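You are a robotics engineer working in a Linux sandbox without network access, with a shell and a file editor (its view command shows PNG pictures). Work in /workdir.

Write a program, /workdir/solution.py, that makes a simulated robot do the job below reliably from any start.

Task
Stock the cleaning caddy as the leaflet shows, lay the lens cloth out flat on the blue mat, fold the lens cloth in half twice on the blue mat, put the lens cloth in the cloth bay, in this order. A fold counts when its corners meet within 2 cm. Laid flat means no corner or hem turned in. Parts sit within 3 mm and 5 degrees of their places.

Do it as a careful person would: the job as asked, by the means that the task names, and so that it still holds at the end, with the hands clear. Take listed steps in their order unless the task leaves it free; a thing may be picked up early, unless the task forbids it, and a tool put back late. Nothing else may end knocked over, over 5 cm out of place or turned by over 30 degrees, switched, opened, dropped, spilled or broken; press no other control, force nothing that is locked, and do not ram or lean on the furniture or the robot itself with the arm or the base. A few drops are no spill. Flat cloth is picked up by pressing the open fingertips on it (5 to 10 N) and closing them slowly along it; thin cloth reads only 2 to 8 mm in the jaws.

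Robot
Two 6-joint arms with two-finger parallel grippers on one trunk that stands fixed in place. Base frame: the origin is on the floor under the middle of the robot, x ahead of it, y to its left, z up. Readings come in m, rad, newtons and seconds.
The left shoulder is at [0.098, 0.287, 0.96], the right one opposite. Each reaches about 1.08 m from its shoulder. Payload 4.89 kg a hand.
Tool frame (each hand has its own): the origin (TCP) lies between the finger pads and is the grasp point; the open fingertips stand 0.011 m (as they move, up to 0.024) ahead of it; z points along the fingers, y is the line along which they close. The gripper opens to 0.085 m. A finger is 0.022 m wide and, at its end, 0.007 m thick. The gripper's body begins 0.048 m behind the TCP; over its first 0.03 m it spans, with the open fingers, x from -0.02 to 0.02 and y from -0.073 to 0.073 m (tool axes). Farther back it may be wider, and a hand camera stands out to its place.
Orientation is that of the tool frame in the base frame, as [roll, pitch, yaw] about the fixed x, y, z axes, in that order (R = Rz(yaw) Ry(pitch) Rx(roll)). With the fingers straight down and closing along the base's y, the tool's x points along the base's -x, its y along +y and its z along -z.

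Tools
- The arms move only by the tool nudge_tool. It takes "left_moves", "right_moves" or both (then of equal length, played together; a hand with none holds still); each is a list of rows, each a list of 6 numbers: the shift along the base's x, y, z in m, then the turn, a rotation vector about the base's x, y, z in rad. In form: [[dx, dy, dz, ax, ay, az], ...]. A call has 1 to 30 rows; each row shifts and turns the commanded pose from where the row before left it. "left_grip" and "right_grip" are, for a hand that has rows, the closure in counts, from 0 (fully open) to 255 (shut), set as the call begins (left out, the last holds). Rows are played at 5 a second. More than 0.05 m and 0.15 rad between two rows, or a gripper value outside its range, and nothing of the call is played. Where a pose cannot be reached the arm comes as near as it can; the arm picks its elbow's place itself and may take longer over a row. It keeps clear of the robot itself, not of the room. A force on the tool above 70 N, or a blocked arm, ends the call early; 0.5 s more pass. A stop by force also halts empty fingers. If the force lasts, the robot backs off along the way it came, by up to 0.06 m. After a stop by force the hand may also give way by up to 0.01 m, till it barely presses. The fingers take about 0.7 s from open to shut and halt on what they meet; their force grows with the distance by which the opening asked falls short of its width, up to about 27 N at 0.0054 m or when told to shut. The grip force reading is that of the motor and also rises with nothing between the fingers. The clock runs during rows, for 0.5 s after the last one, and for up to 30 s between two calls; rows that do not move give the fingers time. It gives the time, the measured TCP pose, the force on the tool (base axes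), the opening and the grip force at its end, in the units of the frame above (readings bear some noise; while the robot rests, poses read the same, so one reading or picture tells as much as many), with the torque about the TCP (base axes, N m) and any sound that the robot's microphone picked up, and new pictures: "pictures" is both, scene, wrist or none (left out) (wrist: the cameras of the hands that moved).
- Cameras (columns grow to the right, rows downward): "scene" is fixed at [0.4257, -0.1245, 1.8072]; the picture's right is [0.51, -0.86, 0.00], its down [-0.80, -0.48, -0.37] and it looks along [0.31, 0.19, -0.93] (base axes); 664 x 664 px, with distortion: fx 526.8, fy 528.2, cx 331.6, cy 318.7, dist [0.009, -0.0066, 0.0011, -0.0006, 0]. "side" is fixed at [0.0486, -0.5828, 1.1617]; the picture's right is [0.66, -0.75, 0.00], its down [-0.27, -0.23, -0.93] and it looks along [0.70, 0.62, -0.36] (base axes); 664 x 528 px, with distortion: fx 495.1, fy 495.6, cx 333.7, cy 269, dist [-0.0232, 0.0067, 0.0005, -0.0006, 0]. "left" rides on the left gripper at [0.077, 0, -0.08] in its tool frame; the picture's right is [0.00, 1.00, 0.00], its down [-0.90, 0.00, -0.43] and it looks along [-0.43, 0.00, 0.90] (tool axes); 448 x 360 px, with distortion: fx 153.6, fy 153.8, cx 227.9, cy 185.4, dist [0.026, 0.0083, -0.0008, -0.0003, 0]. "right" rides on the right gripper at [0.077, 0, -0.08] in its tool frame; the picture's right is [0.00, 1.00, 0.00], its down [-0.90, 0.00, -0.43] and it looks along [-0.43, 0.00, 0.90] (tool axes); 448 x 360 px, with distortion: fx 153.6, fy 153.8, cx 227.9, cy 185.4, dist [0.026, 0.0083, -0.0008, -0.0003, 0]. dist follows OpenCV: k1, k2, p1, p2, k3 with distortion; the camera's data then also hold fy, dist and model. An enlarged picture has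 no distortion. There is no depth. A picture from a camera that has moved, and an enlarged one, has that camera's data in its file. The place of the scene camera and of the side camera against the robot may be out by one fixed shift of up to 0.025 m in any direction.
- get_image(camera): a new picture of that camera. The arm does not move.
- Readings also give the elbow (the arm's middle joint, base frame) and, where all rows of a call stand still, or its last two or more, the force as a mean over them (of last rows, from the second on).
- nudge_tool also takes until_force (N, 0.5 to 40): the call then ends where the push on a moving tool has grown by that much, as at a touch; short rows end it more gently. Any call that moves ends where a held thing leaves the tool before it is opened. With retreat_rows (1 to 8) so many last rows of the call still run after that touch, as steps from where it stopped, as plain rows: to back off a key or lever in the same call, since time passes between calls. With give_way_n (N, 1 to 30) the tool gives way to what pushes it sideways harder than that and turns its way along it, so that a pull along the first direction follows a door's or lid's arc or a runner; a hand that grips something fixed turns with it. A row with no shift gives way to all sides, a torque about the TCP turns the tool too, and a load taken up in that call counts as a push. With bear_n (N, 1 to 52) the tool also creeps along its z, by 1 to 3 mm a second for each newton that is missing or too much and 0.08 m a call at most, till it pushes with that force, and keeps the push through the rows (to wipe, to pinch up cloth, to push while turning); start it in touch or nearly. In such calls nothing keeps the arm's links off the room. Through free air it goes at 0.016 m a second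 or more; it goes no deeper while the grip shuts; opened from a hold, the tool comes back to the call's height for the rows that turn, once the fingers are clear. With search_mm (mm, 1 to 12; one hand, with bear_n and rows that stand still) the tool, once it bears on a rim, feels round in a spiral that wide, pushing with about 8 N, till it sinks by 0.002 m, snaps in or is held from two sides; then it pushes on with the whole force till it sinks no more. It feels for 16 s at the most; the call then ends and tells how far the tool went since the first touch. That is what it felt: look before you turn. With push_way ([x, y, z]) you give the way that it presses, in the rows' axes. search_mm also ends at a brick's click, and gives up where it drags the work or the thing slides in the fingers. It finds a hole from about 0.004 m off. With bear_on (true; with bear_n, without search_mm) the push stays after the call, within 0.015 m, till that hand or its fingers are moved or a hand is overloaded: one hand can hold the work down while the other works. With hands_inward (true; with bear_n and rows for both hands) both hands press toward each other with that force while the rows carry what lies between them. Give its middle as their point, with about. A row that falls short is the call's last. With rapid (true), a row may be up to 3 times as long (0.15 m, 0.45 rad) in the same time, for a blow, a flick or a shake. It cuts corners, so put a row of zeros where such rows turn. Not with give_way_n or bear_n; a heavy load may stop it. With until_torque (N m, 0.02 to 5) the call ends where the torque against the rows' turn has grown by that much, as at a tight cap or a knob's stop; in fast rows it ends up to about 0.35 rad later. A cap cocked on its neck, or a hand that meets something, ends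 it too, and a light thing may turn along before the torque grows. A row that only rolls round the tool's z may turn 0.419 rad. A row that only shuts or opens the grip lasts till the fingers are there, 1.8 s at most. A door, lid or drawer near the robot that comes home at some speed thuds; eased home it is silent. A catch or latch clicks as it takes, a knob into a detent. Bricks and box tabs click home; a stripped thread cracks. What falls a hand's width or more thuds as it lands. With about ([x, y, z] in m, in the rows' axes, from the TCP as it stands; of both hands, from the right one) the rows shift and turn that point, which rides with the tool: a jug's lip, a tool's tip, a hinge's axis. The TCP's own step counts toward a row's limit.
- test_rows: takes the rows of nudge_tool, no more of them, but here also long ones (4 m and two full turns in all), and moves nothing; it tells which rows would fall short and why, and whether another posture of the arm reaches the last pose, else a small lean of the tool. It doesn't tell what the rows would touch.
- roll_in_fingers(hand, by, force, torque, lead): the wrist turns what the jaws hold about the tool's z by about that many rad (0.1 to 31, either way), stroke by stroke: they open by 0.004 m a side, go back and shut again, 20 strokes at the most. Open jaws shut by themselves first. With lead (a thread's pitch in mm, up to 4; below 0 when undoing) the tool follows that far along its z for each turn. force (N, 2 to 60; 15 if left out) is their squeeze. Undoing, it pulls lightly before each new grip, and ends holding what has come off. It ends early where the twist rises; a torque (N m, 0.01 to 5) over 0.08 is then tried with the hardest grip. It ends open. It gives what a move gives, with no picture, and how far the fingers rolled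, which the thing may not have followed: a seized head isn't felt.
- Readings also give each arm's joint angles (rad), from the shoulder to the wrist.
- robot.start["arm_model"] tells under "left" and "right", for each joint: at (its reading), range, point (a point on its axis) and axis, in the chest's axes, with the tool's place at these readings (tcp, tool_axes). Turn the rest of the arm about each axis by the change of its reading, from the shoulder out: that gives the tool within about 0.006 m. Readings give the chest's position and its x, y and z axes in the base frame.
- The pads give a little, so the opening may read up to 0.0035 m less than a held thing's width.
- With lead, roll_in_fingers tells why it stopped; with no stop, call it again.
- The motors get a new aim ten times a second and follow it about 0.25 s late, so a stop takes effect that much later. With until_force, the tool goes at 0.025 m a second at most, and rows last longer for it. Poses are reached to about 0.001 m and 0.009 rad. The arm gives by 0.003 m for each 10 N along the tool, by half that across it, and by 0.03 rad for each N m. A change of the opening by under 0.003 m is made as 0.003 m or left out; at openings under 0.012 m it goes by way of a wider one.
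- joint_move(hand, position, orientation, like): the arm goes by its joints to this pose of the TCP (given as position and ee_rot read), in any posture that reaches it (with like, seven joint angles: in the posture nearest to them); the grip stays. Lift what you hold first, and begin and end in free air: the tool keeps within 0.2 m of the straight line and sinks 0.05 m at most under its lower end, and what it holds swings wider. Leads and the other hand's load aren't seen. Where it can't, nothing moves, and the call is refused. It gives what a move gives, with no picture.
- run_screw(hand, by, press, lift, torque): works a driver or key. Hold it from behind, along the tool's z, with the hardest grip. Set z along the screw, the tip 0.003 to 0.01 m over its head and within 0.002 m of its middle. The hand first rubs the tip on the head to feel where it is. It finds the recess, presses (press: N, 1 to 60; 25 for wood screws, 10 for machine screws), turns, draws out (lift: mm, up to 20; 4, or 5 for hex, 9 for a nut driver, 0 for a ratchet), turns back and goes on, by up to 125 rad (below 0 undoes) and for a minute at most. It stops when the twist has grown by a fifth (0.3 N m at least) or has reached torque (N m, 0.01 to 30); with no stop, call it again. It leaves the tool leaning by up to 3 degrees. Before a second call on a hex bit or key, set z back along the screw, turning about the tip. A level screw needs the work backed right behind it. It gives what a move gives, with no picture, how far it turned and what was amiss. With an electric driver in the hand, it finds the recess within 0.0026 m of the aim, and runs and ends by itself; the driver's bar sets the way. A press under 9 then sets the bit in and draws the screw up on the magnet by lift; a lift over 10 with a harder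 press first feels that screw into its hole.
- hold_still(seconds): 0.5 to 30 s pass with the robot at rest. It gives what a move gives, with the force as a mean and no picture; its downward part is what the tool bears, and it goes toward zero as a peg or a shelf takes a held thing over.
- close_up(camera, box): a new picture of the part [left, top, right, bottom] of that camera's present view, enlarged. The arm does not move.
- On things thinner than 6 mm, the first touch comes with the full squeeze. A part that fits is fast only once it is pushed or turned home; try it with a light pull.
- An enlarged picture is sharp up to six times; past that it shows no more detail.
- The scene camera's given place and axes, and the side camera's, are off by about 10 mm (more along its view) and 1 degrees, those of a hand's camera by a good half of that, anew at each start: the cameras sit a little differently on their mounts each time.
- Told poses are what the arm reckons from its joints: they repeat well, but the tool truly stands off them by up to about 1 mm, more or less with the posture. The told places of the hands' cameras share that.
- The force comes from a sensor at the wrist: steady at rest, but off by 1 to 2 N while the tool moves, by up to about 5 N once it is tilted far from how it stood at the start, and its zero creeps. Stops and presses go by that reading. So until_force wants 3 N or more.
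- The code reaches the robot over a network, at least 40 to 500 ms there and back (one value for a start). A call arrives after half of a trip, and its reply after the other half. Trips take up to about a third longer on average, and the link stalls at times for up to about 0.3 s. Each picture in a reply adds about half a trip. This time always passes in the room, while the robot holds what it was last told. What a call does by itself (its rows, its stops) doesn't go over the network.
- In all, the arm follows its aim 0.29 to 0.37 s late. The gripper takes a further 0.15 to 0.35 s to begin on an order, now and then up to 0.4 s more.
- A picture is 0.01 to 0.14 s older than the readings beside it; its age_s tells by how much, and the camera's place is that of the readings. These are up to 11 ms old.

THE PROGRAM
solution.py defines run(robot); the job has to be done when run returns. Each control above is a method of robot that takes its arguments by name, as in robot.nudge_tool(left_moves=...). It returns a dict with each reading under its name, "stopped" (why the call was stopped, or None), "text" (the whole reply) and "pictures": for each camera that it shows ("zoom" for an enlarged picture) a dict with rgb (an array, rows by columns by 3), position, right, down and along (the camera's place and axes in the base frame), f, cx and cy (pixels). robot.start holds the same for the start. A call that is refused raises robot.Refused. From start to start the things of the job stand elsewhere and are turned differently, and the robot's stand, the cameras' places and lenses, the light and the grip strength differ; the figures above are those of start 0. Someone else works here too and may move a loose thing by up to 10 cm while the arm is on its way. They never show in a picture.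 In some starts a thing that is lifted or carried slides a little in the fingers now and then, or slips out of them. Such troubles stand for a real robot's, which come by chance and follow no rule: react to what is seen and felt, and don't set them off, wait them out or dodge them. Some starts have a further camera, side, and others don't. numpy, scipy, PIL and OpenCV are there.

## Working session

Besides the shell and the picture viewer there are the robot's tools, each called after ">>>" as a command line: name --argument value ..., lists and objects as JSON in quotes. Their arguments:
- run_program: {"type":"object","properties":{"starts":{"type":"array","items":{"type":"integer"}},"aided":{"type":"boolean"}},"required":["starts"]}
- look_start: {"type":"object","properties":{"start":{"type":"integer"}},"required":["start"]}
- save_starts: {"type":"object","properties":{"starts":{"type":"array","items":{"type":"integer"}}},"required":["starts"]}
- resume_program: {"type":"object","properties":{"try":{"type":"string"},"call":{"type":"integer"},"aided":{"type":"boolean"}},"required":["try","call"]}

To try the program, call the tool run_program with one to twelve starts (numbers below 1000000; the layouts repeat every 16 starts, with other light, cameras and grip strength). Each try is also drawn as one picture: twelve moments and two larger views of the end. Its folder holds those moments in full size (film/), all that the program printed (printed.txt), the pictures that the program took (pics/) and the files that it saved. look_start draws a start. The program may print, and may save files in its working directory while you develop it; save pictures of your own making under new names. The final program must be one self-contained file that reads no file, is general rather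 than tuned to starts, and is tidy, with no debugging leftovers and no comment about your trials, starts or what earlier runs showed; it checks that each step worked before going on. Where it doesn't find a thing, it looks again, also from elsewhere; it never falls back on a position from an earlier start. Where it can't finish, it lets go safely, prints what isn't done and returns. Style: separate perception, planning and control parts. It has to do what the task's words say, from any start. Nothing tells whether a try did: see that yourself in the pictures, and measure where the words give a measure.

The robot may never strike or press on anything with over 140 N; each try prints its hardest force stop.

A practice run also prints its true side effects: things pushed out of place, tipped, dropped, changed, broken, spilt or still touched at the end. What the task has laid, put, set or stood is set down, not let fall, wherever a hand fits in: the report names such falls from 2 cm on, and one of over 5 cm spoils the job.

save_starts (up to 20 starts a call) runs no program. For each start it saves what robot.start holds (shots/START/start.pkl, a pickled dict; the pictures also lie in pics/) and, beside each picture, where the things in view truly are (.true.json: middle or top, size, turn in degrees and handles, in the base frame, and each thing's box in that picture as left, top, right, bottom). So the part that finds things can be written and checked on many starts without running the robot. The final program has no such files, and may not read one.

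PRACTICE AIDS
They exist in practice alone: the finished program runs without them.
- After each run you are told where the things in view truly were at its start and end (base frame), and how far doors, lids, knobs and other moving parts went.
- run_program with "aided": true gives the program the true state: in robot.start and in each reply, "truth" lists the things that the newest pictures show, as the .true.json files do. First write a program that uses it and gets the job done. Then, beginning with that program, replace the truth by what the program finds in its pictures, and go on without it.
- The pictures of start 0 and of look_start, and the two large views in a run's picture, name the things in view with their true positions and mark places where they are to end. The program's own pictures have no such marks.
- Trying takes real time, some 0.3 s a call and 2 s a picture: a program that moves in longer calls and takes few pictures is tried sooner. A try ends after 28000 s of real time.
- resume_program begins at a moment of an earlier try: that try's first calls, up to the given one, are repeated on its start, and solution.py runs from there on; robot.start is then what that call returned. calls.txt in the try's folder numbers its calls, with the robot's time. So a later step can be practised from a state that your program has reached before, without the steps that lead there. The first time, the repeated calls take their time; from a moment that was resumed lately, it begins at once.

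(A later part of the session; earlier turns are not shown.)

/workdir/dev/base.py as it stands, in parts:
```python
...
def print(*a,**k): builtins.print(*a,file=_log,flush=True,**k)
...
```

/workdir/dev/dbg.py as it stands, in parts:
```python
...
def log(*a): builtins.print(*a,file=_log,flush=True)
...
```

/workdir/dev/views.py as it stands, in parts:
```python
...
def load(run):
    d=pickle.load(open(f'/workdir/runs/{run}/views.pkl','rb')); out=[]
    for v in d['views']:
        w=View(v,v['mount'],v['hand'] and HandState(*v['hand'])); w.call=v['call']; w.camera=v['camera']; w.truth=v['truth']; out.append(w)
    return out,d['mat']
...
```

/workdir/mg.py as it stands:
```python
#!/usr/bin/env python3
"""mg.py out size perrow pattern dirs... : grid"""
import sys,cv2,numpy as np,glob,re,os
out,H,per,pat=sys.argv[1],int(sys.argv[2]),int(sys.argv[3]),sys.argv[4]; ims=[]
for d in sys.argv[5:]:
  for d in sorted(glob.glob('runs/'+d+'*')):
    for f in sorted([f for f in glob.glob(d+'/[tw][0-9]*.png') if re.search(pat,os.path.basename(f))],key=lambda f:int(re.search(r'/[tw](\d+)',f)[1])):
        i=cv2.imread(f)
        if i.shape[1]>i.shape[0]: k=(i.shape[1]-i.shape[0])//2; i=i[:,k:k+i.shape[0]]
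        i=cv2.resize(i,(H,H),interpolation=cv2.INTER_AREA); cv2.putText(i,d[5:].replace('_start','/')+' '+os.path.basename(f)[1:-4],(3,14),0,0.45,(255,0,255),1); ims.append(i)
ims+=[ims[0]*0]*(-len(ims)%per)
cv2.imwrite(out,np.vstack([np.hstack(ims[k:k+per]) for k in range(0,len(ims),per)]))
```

```bash
cd /workdir; for n in 1 17 33 49 14 30 46 62 78 2 18 34; do echo "== $n"; grep -E "^\(|RESULT|TROUBLE| f1 cloth| f2 cloth|stopped" runs/035_start$n/log.txt | cut -c1-200; done; python3 mg.py v/a.png 250 6 'f1.png|f2.png' 035
```

```text
== 1
('B1', 'B2', {}, {})
   [85 169] stopped: stopped in row 1 (left hand): the held thing left the tool; the commanded pose is now the measured o
[98 188] f1 cloth [[0.834, 0.04, 0.749], [0.84, -0.258, 0.743], [0.8, -0.248, 0.762], [0.789, 0.036, 0.748]] 0.48 0.762
RESULT L open 0.0027 A [11.  3. 12.] D [-25.  28.   7.]
   [113 218] stopped: stopped in row 18 (left hand): the arm was blocked (arm near the other arm); the commanded pose is n
stopped in row 18 (left hand): the arm was blocked (arm near the other arm); the commanded pose is now the measured one
   [116 222] stopped: stopped in row 4 (right hand): the arm was blocked (forearm on the other arm); the commanded pose is
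RESULT R open [0.0, 0.0] B [ 116.   43. -143.] C [  75.   52. -125.]
[131 248] f2 cloth [[0.838, 0.056, 0.751], [0.849, -0.219, 0.743], [0.808, -0.21, 0.761], [0.769, 0.066, 0.766]] 0.43 0.774
== 17
('B2', 'B1', {'rel': 0.02, 'brush': 0.045, 'dz': 0.004}, {'rel': 0.02, 'brush': 0.045, 'dz': 0.004})
[96 173] f1 cloth [[0.838, 0.023, 0.748], [0.82, -0.276, 0.743], [0.822, -0.274, 0.757], [0.817, 0.017, 0.763]] 0.53 0.763
RESULT L open 0.0032 A [16.  2. 12.] D [ 9.  1. 22.]
RESULT R open [0.0, 0.0032] B [16. -2. -7.] C [31.  1. 15.]
[131 243] f2 cloth [[0.828, 0.052, 0.743], [0.83, 0.027, 0.766], [0.843, 0.056, 0.76], [0.831, 0.034, 0.745]] 0.23 0.791
== 33
('A1', 'C1', {'rel': 0.02, 'brush': 0.04, 'dz': 0.005, 'bF': 2}, {'rel': 0.02, 'brush': 0.04, 'dz': 0.005, 'bF': 2})
   [97 197] stopped: stopped in row 1 (left hand): the held thing left the tool; the commanded pose is now the measured o
[112 221] f1 cloth [[0.855, 0.016, 0.743], [0.831, -0.284, 0.743], [0.853, -0.279, 0.76], [0.87, 0.008, 0.76]] 0.53 0.76
RESULT L open 0.0032 A [14.  2.  6.] D [35. -6. 18.]
RESULT R open [0.0, 0.0027] B [18. -2. -1.] C [43.  7. 10.]
TROUBLE time
== 49
('C1', 'A1', {'h': 0.004}, {'same': 1})
[102 198] f1 cloth [[0.826, 0.029, 0.745], [0.828, -0.269, 0.743], [0.825, -0.27, 0.753], [0.814, 0.024, 0.764]] 0.53 0.764
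RESULT L open 0.0036 A [ 3.  1. 10.] D [ 5. -0. 14.]
RESULT R open [0.0, 0.0025] B [ 27. -35. -50.] C [ 5. -0. 14.]
[143 261] f2 cloth [[0.807, 0.049, 0.758], [0.826, -0.23, 0.743], [0.802, 0.025, 0.76], [0.814, 0.018, 0.761]] 0.34 0.775
== 14
('C2', 'B3', {'reach': (0.024, 0.026)}, {'rel': 0.02, 'brush': 0.045, 'dz': 0.004, 'same': 1})
[114 206] f1 cloth [[0.834, 0.078, 0.749], [0.832, -0.221, 0.743], [0.834, -0.218, 0.762], [0.828, 0.075, 0.765]] 0.52 0.765
RESULT L open 0.0032 A [ 8.  2. 11.] D [10.  2. 19.]
RESULT R open [0.0, 0.0] B [ 105.   10. -140.] C [ 108.   13. -121.]
[155 266] f2 cloth [[0.828, 0.093, 0.753], [0.839, -0.202, 0.743], [0.855, -0.195, 0.751], [0.839, 0.082, 0.746]] 0.52 0.766
== 30
('B3', 'C2', {'h': 0.02, 'reach': (0.024, 0.026)}, {'tilt': 0.3})
[94 166] f1 cloth [[0.833, 0.078, 0.749], [0.824, -0.222, 0.743], [0.833, -0.219, 0.76], [0.835, 0.074, 0.762]] 0.54 0.762
RESULT L open 0.0032 A [ 6.  3. 13.] D [22.  4. 11.]
   [112 198] stopped: stopped in row 4 (right hand): the arm was blocked (forearm on the other arm); the commanded pose is
RESULT R open [0.0, 0.0] B [  68.   -7. -129.] C [  78.   -5. -114.]
[133 226] f2 cloth [[0.828, 0.092, 0.752], [0.828, -0.204, 0.743], [0.838, -0.202, 0.758], [0.85, 0.045, 0.743]] 0.5 0.771
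== 46
('L1', 'S1', {'skew': (0.008, 0.013)}, {'rel': 0.02, 'brush': 0.045, 'dz': 0.004})
[110 242] f1 cloth [[0.862, 0.066, 0.743], [0.82, -0.23, 0.746], [0.785, -0.218, 0.753], [0.809, 0.075, 0.748]] 0.48 0.761
RESULT L open 0.0040 A [12.  3. 17.] D [-27.  37. -21.]
TROUBLE time
== 62
('D1', 'S2', {'rel': 0.02, 'brush': 0.04, 'dz': 0.005, 'bF': 2, 'skew': (0.008, 0.013)}, {'h': 0.008})
[96 166] f1 cloth [[0.834, 0.079, 0.745], [0.829, -0.222, 0.743], [0.865, -0.202, 0.759], [0.843, 0.081, 0.761]] 0.53 0.761
RESULT L open 0.0040 A [13. 15. 10.] D [ 2.  1. 28.]
   [112 196] stopped: stopped in row 2 (left hand): the arm was blocked (arm near the other arm); the commanded pose is no
RESULT R open [0.0, 0.0] B [  94.   14. -154.] C [ 141.   46. -145.]
[127 220] f2 cloth [[0.807, 0.097, 0.748], [0.836, -0.203, 0.743], [0.883, -0.171, 0.752], [0.801, 0.099, 0.774]] 0.52 0.774
== 78
   [8 7] stopped: stopped in row 3 (left hand): the held thing left the tool; the commanded pose is now the measured o
('D2', 'B4', {'rel': 0.085, 'away': 0.04}, {'rel': 0.02, 'brush': 0.04, 'dz': 0.005, 'bF': 2, 'same': 1})
[98 173] f1 cloth [[0.833, 0.076, 0.749], [0.827, -0.223, 0.744], [0.828, -0.219, 0.758], [0.817, 0.072, 0.765]] 0.52 0.765
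RESULT L open 0.0032 A [ 8.  7. 13.] D [-13. -11.  20.]
RESULT R open [0.0029, 0.0036] B [-2. -1.  5.] C [19.  1. 12.]
[133 237] f2 cloth [[0.816, 0.084, 0.743], [0.814, 0.081, 0.769], [0.838, 0.09, 0.749], [0.82, 0.095, 0.752]] 0.28 0.78
== 2
('L2', 'C3', {'rel': 0.02, 'brush': 0.06, 'dz': 0.006}, {'rel': 0.08})
[92 162] f1 cloth [[0.89, 0.078, 0.743], [0.881, -0.222, 0.744], [0.904, -0.221, 0.743], [0.905, 0.074, 0.758]] 0.55 0.763
RESULT L open 0.0039 A [ 13.   8. -11.] D [22.  2. 11.]
   [105 185] stopped: stopped in row 19 (left hand): the arm was blocked (arm near the other arm); the commanded pose is n
stopped in row 19 (left hand): the arm was blocked (arm near the other arm); the commanded pose is now the measured one
   [108 190] stopped: stopped in row 4 (right hand): the arm was blocked (forearm on the other arm); the commanded pose is
RESULT R open [0.0, 0.0] B [ 125.   26. -130.] C [ 168.   50. -128.]
[125 215] f2 cloth [[0.884, 0.084, 0.743], [0.886, -0.19, 0.743], [0.929, -0.166, 0.745], [0.883, 0.101, 0.756]] 0.5 0.773
== 18
('H1', 'L1', {'w': 0.04, 'inner': 0.03}, {'rel': 0.02, 'brush': 0.045, 'dz': 0.004})
[98 172] f1 cloth [[0.87, 0.084, 0.743], [0.883, -0.215, 0.743], [0.884, -0.215, 0.753], [0.863, 0.081, 0.759]] 0.53 0.759
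RESULT L open 0.0023 A [ 16.  50. -38.] D [ 15.   8. -14.]
RESULT R open [0.0, 0.0] B [  78.  -45. -138.] C [ 111.   -3. -138.]
[135 229] f2 cloth [[0.872, 0.088, 0.743], [0.874, -0.205, 0.743], [0.932, -0.147, 0.743], [0.846, 0.085, 0.743]] 0.54 0.767
== 34
('C3', 'B1', {'w': 0.05, 'inner': 0.028}, {'same': 1, 'h': 0.02})
   [78 148] stopped: stopped in row 9 (left hand): the held thing left the tool; the commanded pose is now the measured o
follow stopped in row 9 (left hand): the held thing left the tool; 
   [80 154] stopped: stopped in row 25 (right hand): the arm was blocked (hand on the other arm); the commanded pose is n
stopped in row 25 (right hand): the arm was blocked (hand on the other arm); the commanded pose is now the measured one
   [85 166] stopped: stopped in row 5 (right hand): the arm was blocked (forearm on something outside); the commanded pos
follow stopped in row 5 (right hand): the arm was blocked (forearm 
[96 186] f1 cloth [[0.742, 0.348, 0.747], [0.819, 0.119, 0.744], [0.939, 0.293, 0.744], [0.941, 0.206, 0.761]] 0.52 0.763
RESULT L open 0.0000 A [ 16.  64. -43.] D [215. -78. -29.]
RESULT R open [0.0032, 0.0] B [-0.  2. -2.] C [ 81. 147. -49.]
   [122 228] stopped: stopped in row 6 (right hand): the held thing left the tool; the commanded pose is now the measured 
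follow stopped in row 6 (right hand): the held thing left the tool;
[131 245] f2 cloth [[0.862, 0.369, 0.771], [0.793, 0.165, 0.743], [0.937, 0.297, 0.744], [0.932, 0.212, 0.763]] 0.41 0.774
```

View /workdir/v/a.png

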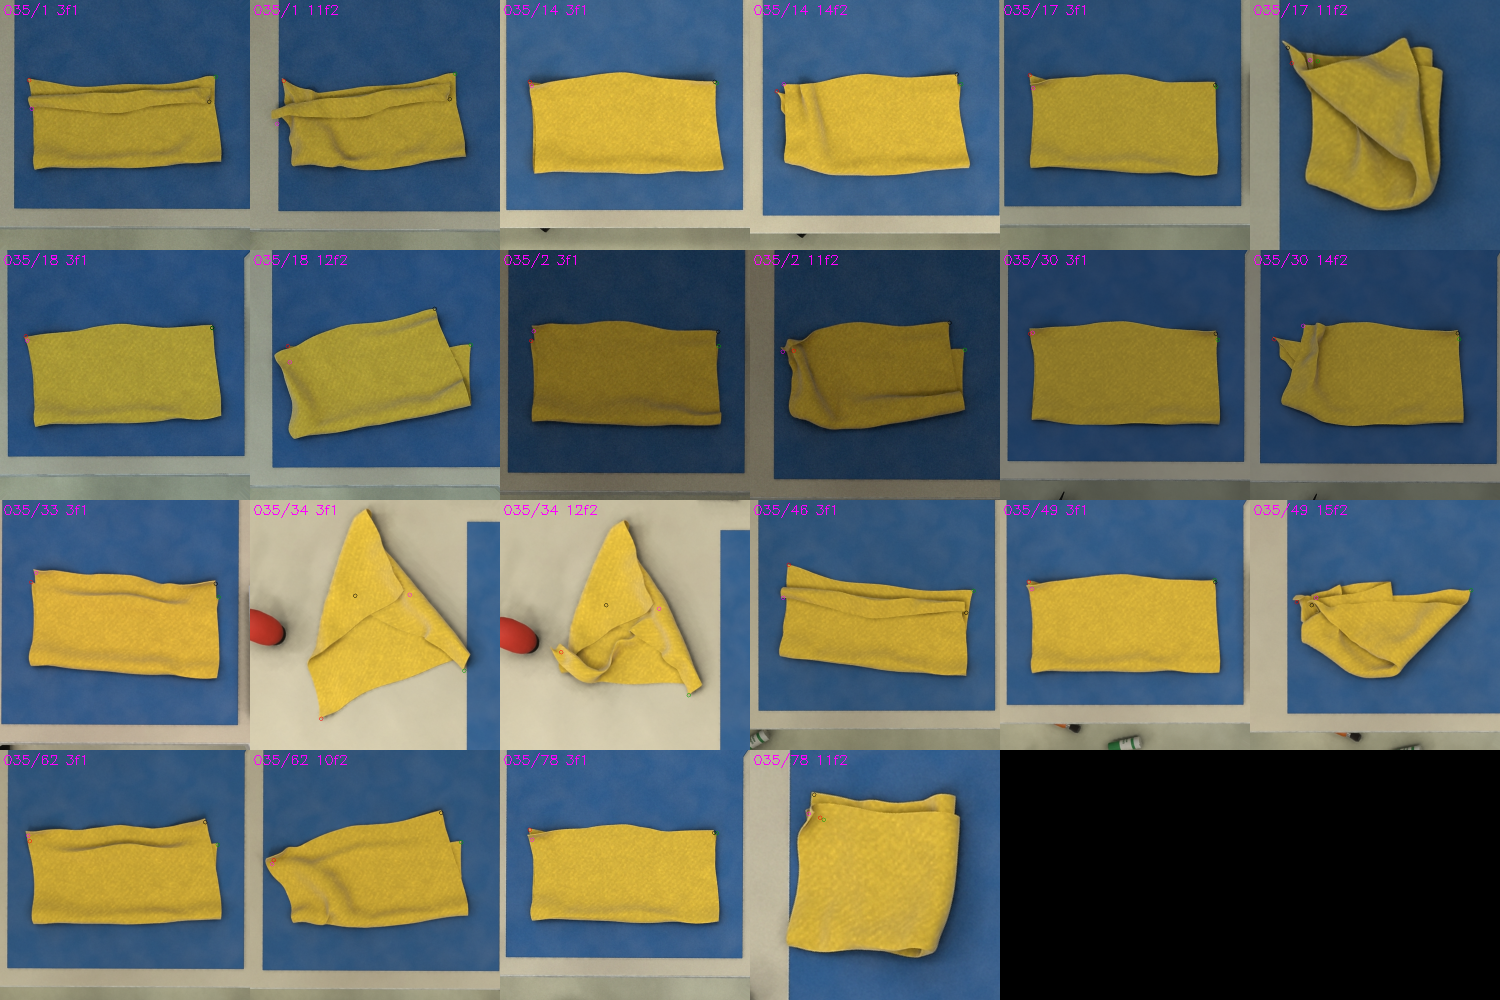

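```bash
cd /workdir; for n in 1 46 33 62 34; do echo "== $n"; grep -vE "^     |squeeze|unmoved" runs/035_start$n/log.txt | sed -n '2,/ f1 cloth/p' | cut -c1-190 | tail -18; done; echo; sed -n '/^RIGHT/,$p' runs/035_start78/log.txt | cut -c1-200;  python3 - <<'E'
import pickle,cv2,numpy as np
from lib import *
ims=[]
for n in (1,46,33,62,34,17):
    V=pickle.load(open(f'runs/035_start{n}/views.pkl','rb'))['views']
    V=[v for v in V if v['camera']=='scene' and v['rgb'].shape[0]==664 and v['call']>60 and v['f']<600]
    for v in V[:2]:
        ims.append(cv2.resize(v['rgb'][60:400,100:440,::-1],(375,375))); cv2.putText(ims[-1],'%d %d'%(n,v['call']),(3,14),0,0.5,(255,0,255),1)
ims+=[ims[0]*0]*(-len(ims)%4)
cv2.imwrite('v/a.png',np.vstack([np.hstack(ims[k:k+4]) for k in range(0,len(ims),4)]))
E
```

```text
== 1
[52 76] corners
[64 109] corners
[68 118] corners
taut 0.293 [0.0023, 0.0019]
[76 149] hang cloth [[0.707, 0.029, 1.083], [0.699, -0.272, 1.074], [0.68, -0.255, 0.795], [0.681, 0.029, 0.804]] 0.11 1.084
span [ 0.6695 -0.1164  0.7451] 1.537025387189983 0.2721688707477543 True [array([-0.,  0.]), array([ 0., -0.])]
None
   [85 169] stopped: stopped in row 1 (left hand): the held thing left the tool; the commanded pose is now the measured o
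pinch [0.0019, 0.0019]
[86 169] pinched cloth [[0.948, 0.029, 0.749], [0.941, -0.269, 0.743], [0.667, -0.252, 0.756], [0.675, 0.029, 0.744]] 0.97 0.757
True [0.0019, 0.0019]
True
widths 0.272 0.274
True
None [0.0019, 0.0019]
[92 178] held cloth [[0.834, 0.04, 0.749], [0.84, -0.257, 0.743], [0.81, -0.246, 0.765], [0.804, 0.037, 0.753]] 0.48 0.766
   tips [array([0.8051, 0.0275, 0.7547]), array([ 0.8101, -0.2465,  0.755 ])] [array([-0.    ,  0.0016]), array([0.0039, 0.0037])]
[98 188] f1 cloth [[0.834, 0.04, 0.749], [0.84, -0.258, 0.743], [0.8, -0.248, 0.762], [0.789, 0.036, 0.748]] 0.48 0.762
== 46
[48 84] corners
[52 89] corners
[76 151] corners
[80 162] corners
taut 0.297 [0.0022, 0.0022]
[88 197] hang cloth [[0.718, 0.079, 1.073], [0.697, -0.222, 1.076], [0.683, -0.184, 0.787], [0.72, 0.098, 0.834]] 0.12 1.089
span [ 0.6804 -0.0531  0.744 ] 1.4303136984044995 0.27595499662449363 True [array([-0.,  0.]), array([ 0., -0.])]
None
pinch [0.0025, 0.0025]
[98 220] pinched cloth [[0.97, 0.072, 0.743], [0.933, -0.227, 0.746], [0.661, -0.201, 0.744], [0.703, 0.092, 0.745]] 0.96 0.758
True [0.0025, 0.0025]
True
widths 0.276 0.270
True
None [0.0025, 0.0025]
[104 232] held cloth [[0.862, 0.066, 0.743], [0.82, -0.23, 0.746], [0.789, -0.212, 0.752], [0.832, 0.074, 0.755]] 0.45 0.772
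   tips [array([0.8305, 0.0662, 0.7547]), array([ 0.7915, -0.2007,  0.7537])] [array([ 0.0019, -0.0007]), array([ 0.0015, -0.0038])]
[110 242] f1 cloth [[0.862, 0.066, 0.743], [0.82, -0.23, 0.746], [0.785, -0.218, 0.753], [0.809, 0.075, 0.748]] 0.48 0.761
== 33
[60 105] corners
[64 114] corners
taut 0.297 [0.002, 0.0015]
[88 176] hang cloth [[0.71, 0.03, 1.062], [0.692, -0.269, 1.064], [0.684, -0.255, 0.793], [0.698, 0.031, 0.816]] 0.11 1.079
span [ 0.679  -0.1218  0.7442] 1.5009103251602545 0.2767341018241862 True [array([-0.,  0.]), array([ 0., -0.])]
None
   [97 197] stopped: stopped in row 1 (left hand): the held thing left the tool; the commanded pose is now the measured o
pinch [0.002, 0.0024]
[98 197] pinched cloth [[0.963, 0.022, 0.747], [0.939, -0.267, 0.743], [0.671, -0.271, 0.745], [0.69, 0.02, 0.743]] 0.95 0.758
True [0.002, 0.0024]
True
widths 0.277 0.276
True
None [0.002, 0.0024]
[104 207] held cloth [[0.852, 0.016, 0.754], [0.83, -0.282, 0.743], [0.801, -0.278, 0.754], [0.823, 0.012, 0.751]] 0.47 0.767
   tips [array([0.8229, 0.0081, 0.7532]), array([ 0.8015, -0.268 ,  0.7536])] [array([0.004 , 0.0001]), array([-0.003 ,  0.0006])]
   brushed [array([0.8624, 0.0076, 0.7463]), array([ 0.841, -0.268,  0.745])] [array([-1.6, -0.5,  3.2]), array([-1.6, -1.1,  2. ])]
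[112 221] f1 cloth [[0.855, 0.016, 0.743], [0.831, -0.284, 0.743], [0.853, -0.279, 0.76], [0.87, 0.008, 0.76]] 0.53 0.76
== 62
[52 70] corners
[60 88] corners
[64 96] corners
taut 0.295 [0.002, 0.0015]
[72 126] hang cloth [[0.706, 0.079, 1.077], [0.701, -0.222, 1.074], [0.688, -0.208, 0.787], [0.692, 0.073, 0.795]] 0.09 1.082
span [ 0.668  -0.0751  0.7444] 1.5606615386686586 0.2720152023123137 True [array([-0.,  0.]), array([ 0., -0.])]
None
pinch [0.0024, 0.0024]
[82 145] pinched cloth [[0.943, 0.078, 0.751], [0.942, -0.223, 0.743], [0.669, -0.223, 0.744], [0.67, 0.07, 0.745]] 0.96 0.757
True [0.002, 0.0024]
True
widths 0.271 0.272
True
None [0.002, 0.0024]
[88 154] held cloth [[0.831, 0.079, 0.752], [0.829, -0.222, 0.743], [0.799, -0.208, 0.756], [0.799, 0.085, 0.754]] 0.44 0.77
   tips [array([0.7999, 0.0755, 0.7546]), array([ 0.7993, -0.1962,  0.756 ])] [array([-0.001 ,  0.0016]), array([ 0.003 , -0.0086])]
   brushed [array([0.8395, 0.0753, 0.7466]), array([ 0.8384, -0.1964,  0.7456])] [array([-1.7, -0.5,  2.9]), array([-1.4,  1. ,  3.1])]
[96 166] f1 cloth [[0.834, 0.079, 0.745], [0.829, -0.222, 0.743], [0.865, -0.202, 0.759], [0.843, 0.081, 0.761]] 0.53 0.761
== 34
follow stopped in row 9 (left hand): the held thing left the tool; 
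span [0.944  0.2552 0.7439] -1.518213265183955 0.05210519036176176 False [array([-0.02  , -0.0011]), array([0.8388, 0.0441])]
   [80 154] stopped: stopped in row 25 (right hand): the arm was blocked (hand on the other arm); the commanded pose is n
stopped in row 25 (right hand): the arm was blocked (hand on the other arm); the commanded pose is now the measured one
   [81] text: clock: 157.2 left_position: [0.9091, 0.2618, 0.8363] left_ee_rot: [3.122, -0.007, 0.281] left_force: [17.4, 8.3, 5.6] left_wrist_torque: [-0.14, 0.75, 0.41] left_opening: 0.050
   [82] text: clock: 158.5 left_position: [0.9085, 0.2609, 0.8305] left_ee_rot: [3.128, -0.009, 0.279] left_force: [13.8, 6.6, -0.3] left_mean force: [14.28, 7.1, 1.19] left_wrist_torque: [0
pinch [0.0037, 0.0281]
[84 164] pinched cloth [[0.742, 0.348, 0.747], [0.819, 0.119, 0.744], [0.939, 0.293, 0.744], [0.941, 0.206, 0.761]] 0.52 0.763
   [85 166] stopped: stopped in row 5 (right hand): the arm was blocked (forearm on something outside); the commanded pos
follow stopped in row 5 (right hand): the arm was blocked (forearm 
False [0.0, 0.0269]
False
widths 0.004 0.218
False
None [0.0, 0.0]
[90 176] held cloth [[0.742, 0.348, 0.747], [0.819, 0.119, 0.744], [0.939, 0.293, 0.744], [0.941, 0.206, 0.761]] 0.52 0.763
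   tips [array([0.7174, 0.3271, 0.7538]), array([0.7865, 0.1206, 0.7545])] [array([-0.0029, -0.0069]), array([ 0.0075, -0.016 ])]
[96 186] f1 cloth [[0.742, 0.348, 0.747], [0.819, 0.119, 0.744], [0.939, 0.293, 0.744], [0.941, 0.206, 0.761]] 0.52 0.763

RIGHT {'steps': [(0.02, 0.04, 0.04), (0.045, 0.04, 0.04), (0, 0, 0.04)]} {'w': 0.045, 'inner': 0.034, 'aside': (0.016, 0.016), 'F': 7, 'comp': 0.0, 'drag': 0.11, 'reach': (0.03, 0.035), 'tilt': 0.0, '
True 0.015155847726334368 [(np.float64(0.04404726604887799), array([ 0.0598, -0.4478,  0.    ])), (np.float64(3.0507795733386733), array([0.04  , 0.0018, 0.    ]))]
None
      step [ 0.8115 -0.1784  0.7416] 0.0418 [-0.7 -6.   7.4]
[117 208]        cloth [[0.812, 0.083, 0.745], [0.814, -0.197, 0.743], [0.832, -0.177, 0.749], [0.809, 0.063, 0.767]] 0.46 0.77
      step [ 0.8113 -0.175   0.7444] 0.004 [-1.   1.   8.5]
[119 214]        cloth [[0.812, 0.083, 0.745], [0.809, -0.176, 0.749], [0.83, -0.177, 0.756], [0.809, 0.063, 0.767]] 0.43 0.769
[121 215] Rup cloth [[0.812, 0.083, 0.745], [0.807, -0.157, 0.797], [0.828, -0.155, 0.804], [0.809, 0.063, 0.767]] 0.4 0.816
RESULT R open [0.0029, 0.0036] B [-2. -1.  5.] C [19.  1. 12.]
widths 0.114 0.111
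True
None [0.0029, 0.0036]
[124 220] held cloth [[0.815, 0.083, 0.749], [0.815, 0.038, 0.763], [0.836, 0.039, 0.771], [0.808, 0.062, 0.763]] 0.24 0.783
   tips [array([0.7058, 0.0436, 0.763 ]), array([0.8171, 0.0388, 0.7588])] [array([-0.0179, -0.4437]), array([-0.0035,  0.0022])]
   brushed [array([0.7061, 0.0839, 0.7526]), array([0.8174, 0.0779, 0.7485])] [array([ 0. , -1.8, -0.2]), array([-0.2, -0.7,  0.1])]
[133 237] f2 cloth [[0.816, 0.084, 0.743], [0.814, 0.081, 0.769], [0.838, 0.09, 0.749], [0.82, 0.095, 0.752]] 0.28 0.78
target [array([0.6899, 0.0739, 0.7443]), array([0.833, 0.074, 0.757])]
```

View /workdir/v/a.png

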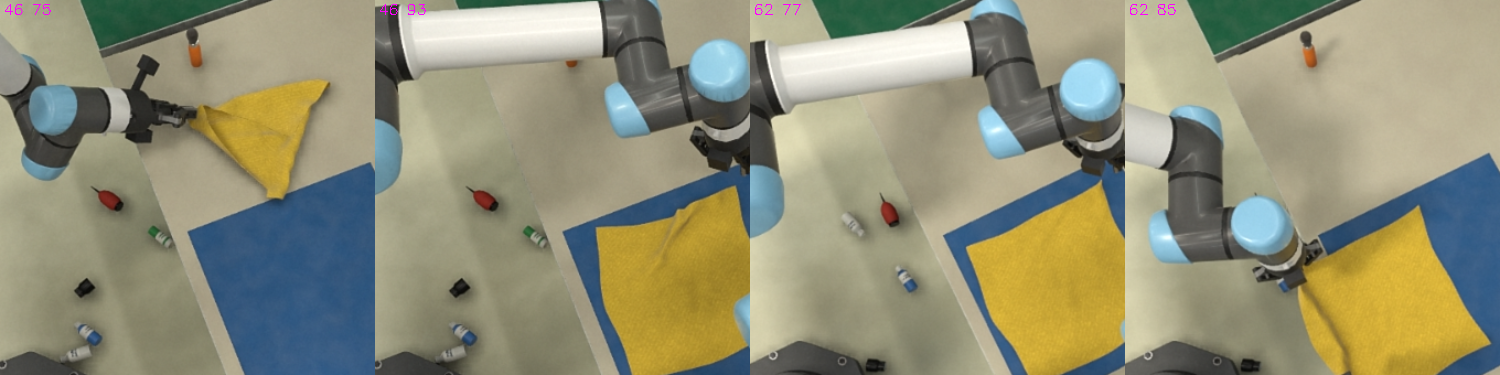

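```bash
cd /workdir; grep -h "held cloth" runs/035*/log.txt | cut -c1-170 | head -0; python3 - <<'E'
import pickle,cv2,numpy as np,glob
ims=[]
for n in (1,46,33,62,17,49,14,30,78,2,18):
    f=glob.glob(f'runs/035_start{n}/w*f1down.png')[0]; i=cv2.imread(f); k=(i.shape[1]-i.shape[0])//2; i=cv2.resize(i[:,k:k+i.shape[0]],(375,375)); cv2.putText(i,str(n),(3,14),0,0.5,(255,0,255),1); ims.append(i)
    L=open(f'runs/035_start{n}/log.txt').read().split('\n'); print(n,[l[:150] for l in L if 'pinched cloth' in l or 'held cloth' in l][:2])
ims+=[ims[0]*0]*(-len(ims)%4)
cv2.imwrite('v/a.png',np.vstack([np.hstack(ims[k:k+4]) for k in range(0,len(ims),4)]))
E
```

```text
1 ['[86 169] pinched cloth [[0.948, 0.029, 0.749], [0.941, -0.269, 0.743], [0.667, -0.252, 0.756], [0.675, 0.029, 0.744]] 0.97 0.757', '[92 178] held cloth [[0.834, 0.04, 0.749], [0.84, -0.257, 0.743], [0.81, -0.246, 0.765], [0.804, 0.037, 0.753]] 0.48 0.766']
46 ['[98 220] pinched cloth [[0.97, 0.072, 0.743], [0.933, -0.227, 0.746], [0.661, -0.201, 0.744], [0.703, 0.092, 0.745]] 0.96 0.758', '[104 232] held cloth [[0.862, 0.066, 0.743], [0.82, -0.23, 0.746], [0.789, -0.212, 0.752], [0.832, 0.074, 0.755]] 0.45 0.772']
33 ['[98 197] pinched cloth [[0.963, 0.022, 0.747], [0.939, -0.267, 0.743], [0.671, -0.271, 0.745], [0.69, 0.02, 0.743]] 0.95 0.758', '[104 207] held cloth [[0.852, 0.016, 0.754], [0.83, -0.282, 0.743], [0.801, -0.278, 0.754], [0.823, 0.012, 0.751]] 0.47 0.767']
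62 ['[82 145] pinched cloth [[0.943, 0.078, 0.751], [0.942, -0.223, 0.743], [0.669, -0.223, 0.744], [0.67, 0.07, 0.745]] 0.96 0.757', '[88 154] held cloth [[0.831, 0.079, 0.752], [0.829, -0.222, 0.743], [0.799, -0.208, 0.756], [0.799, 0.085, 0.754]] 0.44 0.77']
17 ['[82 152] pinched cloth [[0.946, 0.024, 0.749], [0.93, -0.274, 0.748], [0.659, -0.268, 0.743], [0.675, 0.028, 0.745]] 0.95 0.758', '[88 161] held cloth [[0.835, 0.021, 0.75], [0.818, -0.276, 0.747], [0.787, -0.275, 0.754], [0.805, 0.022, 0.755]] 0.48 0.768']
49 ['[90 180] pinched cloth [[0.938, 0.029, 0.743], [0.94, -0.27, 0.743], [0.668, -0.272, 0.746], [0.665, 0.022, 0.745]] 0.96 0.758', '[96 189] held cloth [[0.826, 0.029, 0.743], [0.828, -0.269, 0.744], [0.797, -0.271, 0.75], [0.795, 0.026, 0.75]] 0.49 0.762']
14 ['[102 189] pinched cloth [[0.945, 0.081, 0.749], [0.945, -0.216, 0.743], [0.673, -0.225, 0.744], [0.674, 0.069, 0.745]] 0.97 0.758', '[108 197] held cloth [[0.834, 0.078, 0.75], [0.832, -0.221, 0.743], [0.805, -0.22, 0.754], [0.809, 0.077, 0.755]] 0.47 0.768']
30 ['[82 148] pinched cloth [[0.947, 0.078, 0.749], [0.939, -0.221, 0.743], [0.664, -0.215, 0.744], [0.673, 0.08, 0.745]] 0.96 0.758', '[88 157] held cloth [[0.833, 0.078, 0.749], [0.824, -0.221, 0.743], [0.797, -0.223, 0.764], [0.808, 0.077, 0.764]] 0.46 0.777']
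78 ['[86 156] pinched cloth [[0.946, 0.078, 0.748], [0.94, -0.22, 0.746], [0.665, -0.22, 0.744], [0.673, 0.072, 0.744]] 0.97 0.758', '[92 165] held cloth [[0.833, 0.076, 0.749], [0.827, -0.222, 0.746], [0.797, -0.22, 0.754], [0.802, 0.074, 0.754]] 0.48 0.768']
2 ['[78 141] pinched cloth [[1.003, 0.076, 0.744], [0.994, -0.224, 0.747], [0.72, -0.219, 0.745], [0.73, 0.078, 0.744]] 0.97 0.758', '[84 149] held cloth [[0.887, 0.077, 0.749], [0.88, -0.221, 0.749], [0.85, -0.223, 0.755], [0.857, 0.077, 0.753]] 0.48 0.767']
18 ['[86 155] pinched cloth [[0.984, 0.084, 0.743], [0.993, -0.216, 0.743], [0.722, -0.23, 0.745], [0.709, 0.063, 0.744]] 0.95 0.757', '[92 164] held cloth [[0.87, 0.084, 0.743], [0.883, -0.215, 0.743], [0.852, -0.218, 0.755], [0.84, 0.081, 0.754]] 0.48 0.767']
```

View /workdir/v/a.png

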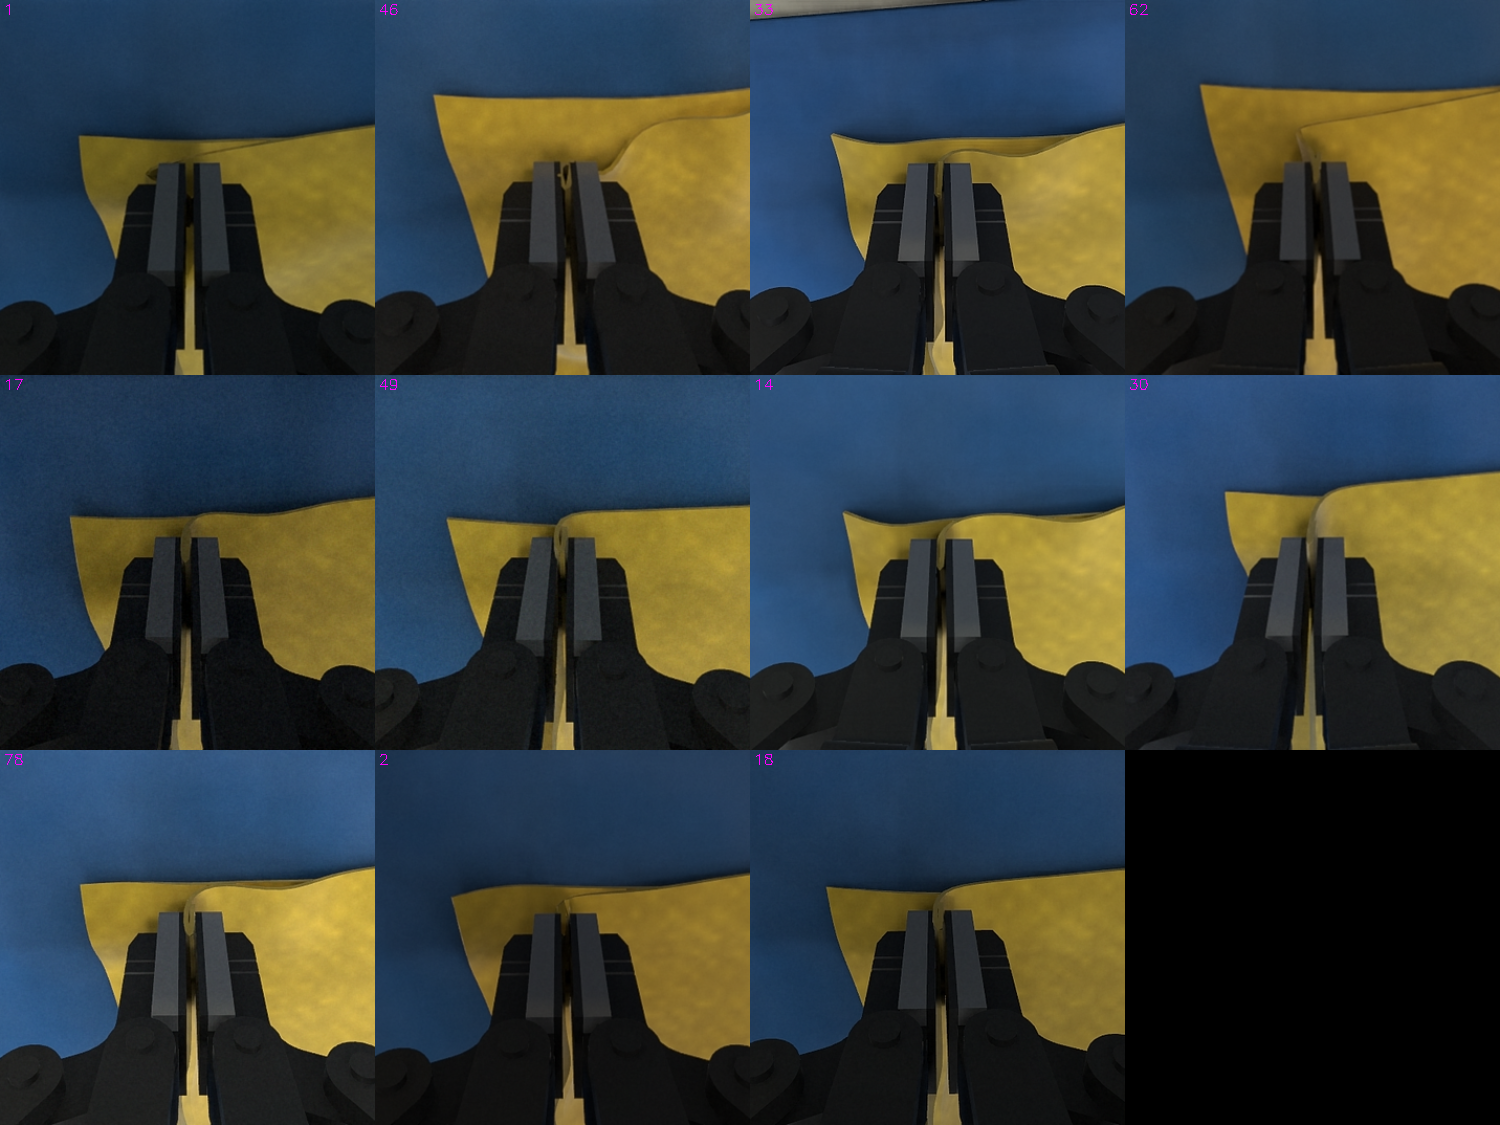

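```bash
cd /workdir; for n in 1 14 30 62 2 18 78 17; do echo "== $n"; sed -n '/^RIGHT/,/RESULT R/p' runs/035_start$n/log.txt | grep -v "^RIGHT\|cloth \[" | cut -c1-480 | head -6; done; grep -n "" runs/035_start14/calls.txt | sed -n '132,142p' | cut -c1-300
```

```text
== 1
True 0.01464149199624279 [(np.float64(0.3272164938617732), array([ 0.1446, -0.4261,  0.    ])), (np.float64(3.0352458199285413), array([0.0663, 0.0225, 0.    ]))]
   [113 218] stopped: stopped in row 18 (left hand): the arm was blocked (arm near the other arm); the commanded pose is n
stopped in row 18 (left hand): the arm was blocked (arm near the other arm); the commanded pose is now the measured one
   [114] text: clock: 219.2 left_position: [0.67, -0.1954, 0.8661] left_ee_rot: [3.11, 0.332, -2.894] left_force: [1.2, 0.4, 1.4] left_wrist_torque: [-0.11, 0.24, 0.01] left_opening: 0.0456 left_finger_force: 0.1 left_joint angles: [0.714, 0.981, 0.0, 0.897, 2.046, 1.859, 0.942] left_elbow: [0.322, 0.183, 1.1971] left hand out of reach, approached as far as the arm can: row 2 (row 2: the arm would meet the other
   [116 222] stopped: stopped in row 4 (right hand): the arm was blocked (forearm on the other arm); the commanded pose is
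      step [ 0.7389 -0.2806  0.8435] 0.0452 [0.  0.1 0.5]
== 14
True 0.018399875029468077 [(np.float64(0.18115784505092014), array([ 0.1794, -0.4246,  0.    ])), (np.float64(3.0471680168700814), array([0.0984, 0.018 , 0.    ]))]
   [135] text: clock: 234.8 left_position: [0.6661, -0.1786, 0.8805] left_ee_rot: [3.044, 0.342, -3.019] left_force: [1.4, 0.0, 1.0] left_wrist_torque: [-0.07, 0.21, 0.07] left_opening: 0.0301 left_finger_force: 0.0 left_joint angles: [0.71, 0.934, 0.0, 0.951, 2.046, 1.888, 0.824] left_elbow: [0.314, 0.192, 1.2132] left hand out of reach, approached as far as the arm can: row 18 (row 18: the arm would meet the o
the arm fell short
   [136] text: clock: 235.7 left_position: [0.6676, -0.1812, 0.8747] left_ee_rot: [3.042, 0.351, -3.02] left_force: [1.1, -0.6, 0.0] left_wrist_torque: [0.05, 0.12, 0.1] left_opening: 0.0301 left_finger_force: 0.1 left_joint angles: [0.714, 0.946, 0.0, 0.946, 2.056, 1.897, 0.826] left_elbow: [0.3159, 0.1891, 1.209] left hand out of reach, approached as far as the arm can: row 1 (row 1: the arm would meet the oth
      step [ 0.7368 -0.2322  0.8454] 0.0301 [ 0.1 -0.4  0.8]
      step [ 0.737  -0.2323  0.8402] 0.0 [ 0.  -0.3  0.9]
== 30
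True 0.010481935881761842 [(np.float64(0.1470874635550934), array([ 0.066 , -0.4451,  0.    ])), (np.float64(3.0877364571510406), array([0., 0., 0.]))]
   [109] text: clock: 193.3 left_position: [0.6696, -0.1752, 0.8762] left_ee_rot: [3.127, 0.367, -3.021] left_force: [-0.4, 1.2, 0.9] left_wrist_torque: [-0.16, -0.01, -0.07] left_opening: 0.0447 left_finger_force: 0.1 left_joint angles: [0.693, 0.897, 0.0, 1.059, 2.204, 1.845, 0.782] left_elbow: [0.3109, 0.202, 1.225] left hand out of reach, approached as far as the arm can: row 20 (row 20: the arm would meet t
the arm fell short
   [110] text: clock: 194.3 left_position: [0.6712, -0.1775, 0.8698] left_ee_rot: [3.133, 0.374, -3.019] left_force: [-0.6, 1.1, 0.4] left_wrist_torque: [-0.13, -0.06, -0.03] left_opening: 0.0447 left_finger_force: 0.1 left_joint angles: [0.695, 0.908, 0.0, 1.061, 2.225, 1.847, 0.784] left_elbow: [0.313, 0.1999, 1.2221] left hand out of reach, approached as far as the arm can: row 1 (row 1: the arm would meet th
   [112 198] stopped: stopped in row 4 (right hand): the arm was blocked (forearm on the other arm); the commanded pose is
      step [ 0.7643 -0.2322  0.8324] 0.0325 [ 0.2 -0.3  0.2]
== 62
True -0.0010489424892104887 [(np.float64(0.19342908575784268), array([ 0.0865, -0.4416,  0.    ])), (np.float64(3.0862224136329264), array([0.0785, 0.0154, 0.    ]))]
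   [111] text: clock: 195.0 left_position: [0.6803, -0.1688, 0.8796] left_ee_rot: [3.124, 0.344, -2.995] left_force: [-0.1, 1.3, 0.3] left_wrist_torque: [-0.22, 0.0, -0.06] left_opening: 0.0455 left_finger_force: 0.1 left_joint angles: [0.675, 0.908, 0.0, 1.019, 2.154, 1.833, 0.796] left_elbow: [0.317, 0.205, 1.2219] left hand out of reach, approached as far as the arm can: row 19 (row 19: the arm would meet the
the arm fell short
   [112 196] stopped: stopped in row 2 (left hand): the arm was blocked (arm near the other arm); the commanded pose is no
      step [ 0.7458 -0.2364  0.8512] 0.0 [-0.6  0.3  0.1]
RESULT R open [0.0, 0.0] B [  94.   14. -154.] C [ 141.   46. -145.]
== 2
True 0.004850959770741847 [(np.float64(0.2424276297008574), array([ 0.108 , -0.4368,  0.    ])), (np.float64(3.0965093147520726), array([0., 0., 0.]))]
   [105 185] stopped: stopped in row 19 (left hand): the arm was blocked (arm near the other arm); the commanded pose is n
stopped in row 19 (left hand): the arm was blocked (arm near the other arm); the commanded pose is now the measured one
   [106] text: clock: 186.5 left_position: [0.7149, -0.1652, 0.8593] left_ee_rot: [3.119, 0.347, -2.95] left_force: [0.8, 0.5, 0.5] left_wrist_torque: [-0.07, 0.13, 0.01] left_opening: 0.0455 left_finger_force: 0.2 left_joint angles: [0.651, 0.993, 0.0, 0.909, 2.122, 1.843, 0.815] left_elbow: [0.339, 0.1991, 1.192] left hand out of reach, approached as far as the arm can: row 3 (row 3: the arm would meet the oth
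   [108 190] stopped: stopped in row 4 (right hand): the arm was blocked (forearm on the other arm); the commanded pose is
      step [ 0.7701 -0.253   0.8392] 0.038 [-0.6  0.  -0.9]
== 18
True 0.014427720486506812 [(np.float64(0.09826586981822105), array([ 0.0441, -0.4478,  0.    ])), (np.float64(3.080755771171558), array([0.0448, 0.0044, 0.    ]))]
   [111] text: clock: 197.6 left_position: [0.715, -0.183, 0.874] left_ee_rot: [3.138, 0.377, -3.063] left_force: [-1.3, 1.1, 0.7] left_wrist_torque: [-0.11, -0.1, -0.03] left_opening: 0.0452 left_finger_force: 0.0 left_joint angles: [0.661, 0.984, 0.0, 0.908, 2.175, 1.824, 0.705] left_elbow: [0.335, 0.1969, 1.1951] left hand out of reach, approached as far as the arm can: row 20 (row 20: the arm would meet the 
the arm fell short
   [112] text: clock: 198.5 left_position: [0.7159, -0.1837, 0.8711] left_ee_rot: [-3.142, 0.379, -3.061] left_force: [-1.5, 0.2, 0.5] left_wrist_torque: [0.01, -0.14, 0.01] left_opening: 0.0452 left_finger_force: 0.1 left_joint angles: [0.661, 0.99, 0.0, 0.908, 2.182, 1.822, 0.705] left_elbow: [0.3361, 0.1959, 1.193] left hand out of reach, approached as far as the arm can: row 1 (row 1: the arm would meet the 
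      step [ 0.8105 -0.218   0.8362] 0.0583 [-0.1 -0.3 -1.2]
      step [ 0.8095 -0.2088  0.8358] 0.0383 [-0.2 -0.1 -1.1]
== 78
True 0.015155847726334368 [(np.float64(0.04404726604887799), array([ 0.0598, -0.4478,  0.    ])), (np.float64(3.0507795733386733), array([0.04  , 0.0018, 0.    ]))]
None
      step [ 0.8115 -0.1784  0.7416] 0.0418 [-0.7 -6.   7.4]
      step [ 0.8113 -0.175   0.7444] 0.004 [-1.   1.   8.5]
RESULT R open [0.0029, 0.0036] B [-2. -1.  5.] C [19.  1. 12.]
== 17
True 0.02992452494510986 [(np.float64(0.1954047913395791), array([ 0.0874, -0.4414,  0.    ])), (np.float64(2.994380797213765), array([0.0883, 0.0175, 0.    ]))]
None
      step [ 0.8096 -0.2172  0.7431] 0.0372 [ 1.2 -6.6  7.1]
      step [ 0.8089 -0.2124  0.7444] 0.0048 [-0.2  2.2  7.6]
RESULT R open [0.0, 0.0032] B [16. -2. -7.] C [31.  1. 15.]
132:132 228.2 s nudge_tool
133:133 228.3 s get_image
134:134 230.5 s nudge_tool
135:135 234.8 s nudge_tool
136:136 235.7 s nudge_tool
137:137 237.2 s nudge_tool
138:138 239.2 s nudge_tool
139:139 239.3 s close_up
140:140 241.1 s nudge_tool
141:141 241.2 s close_up
142:142 244.1 s nudge_tool
```

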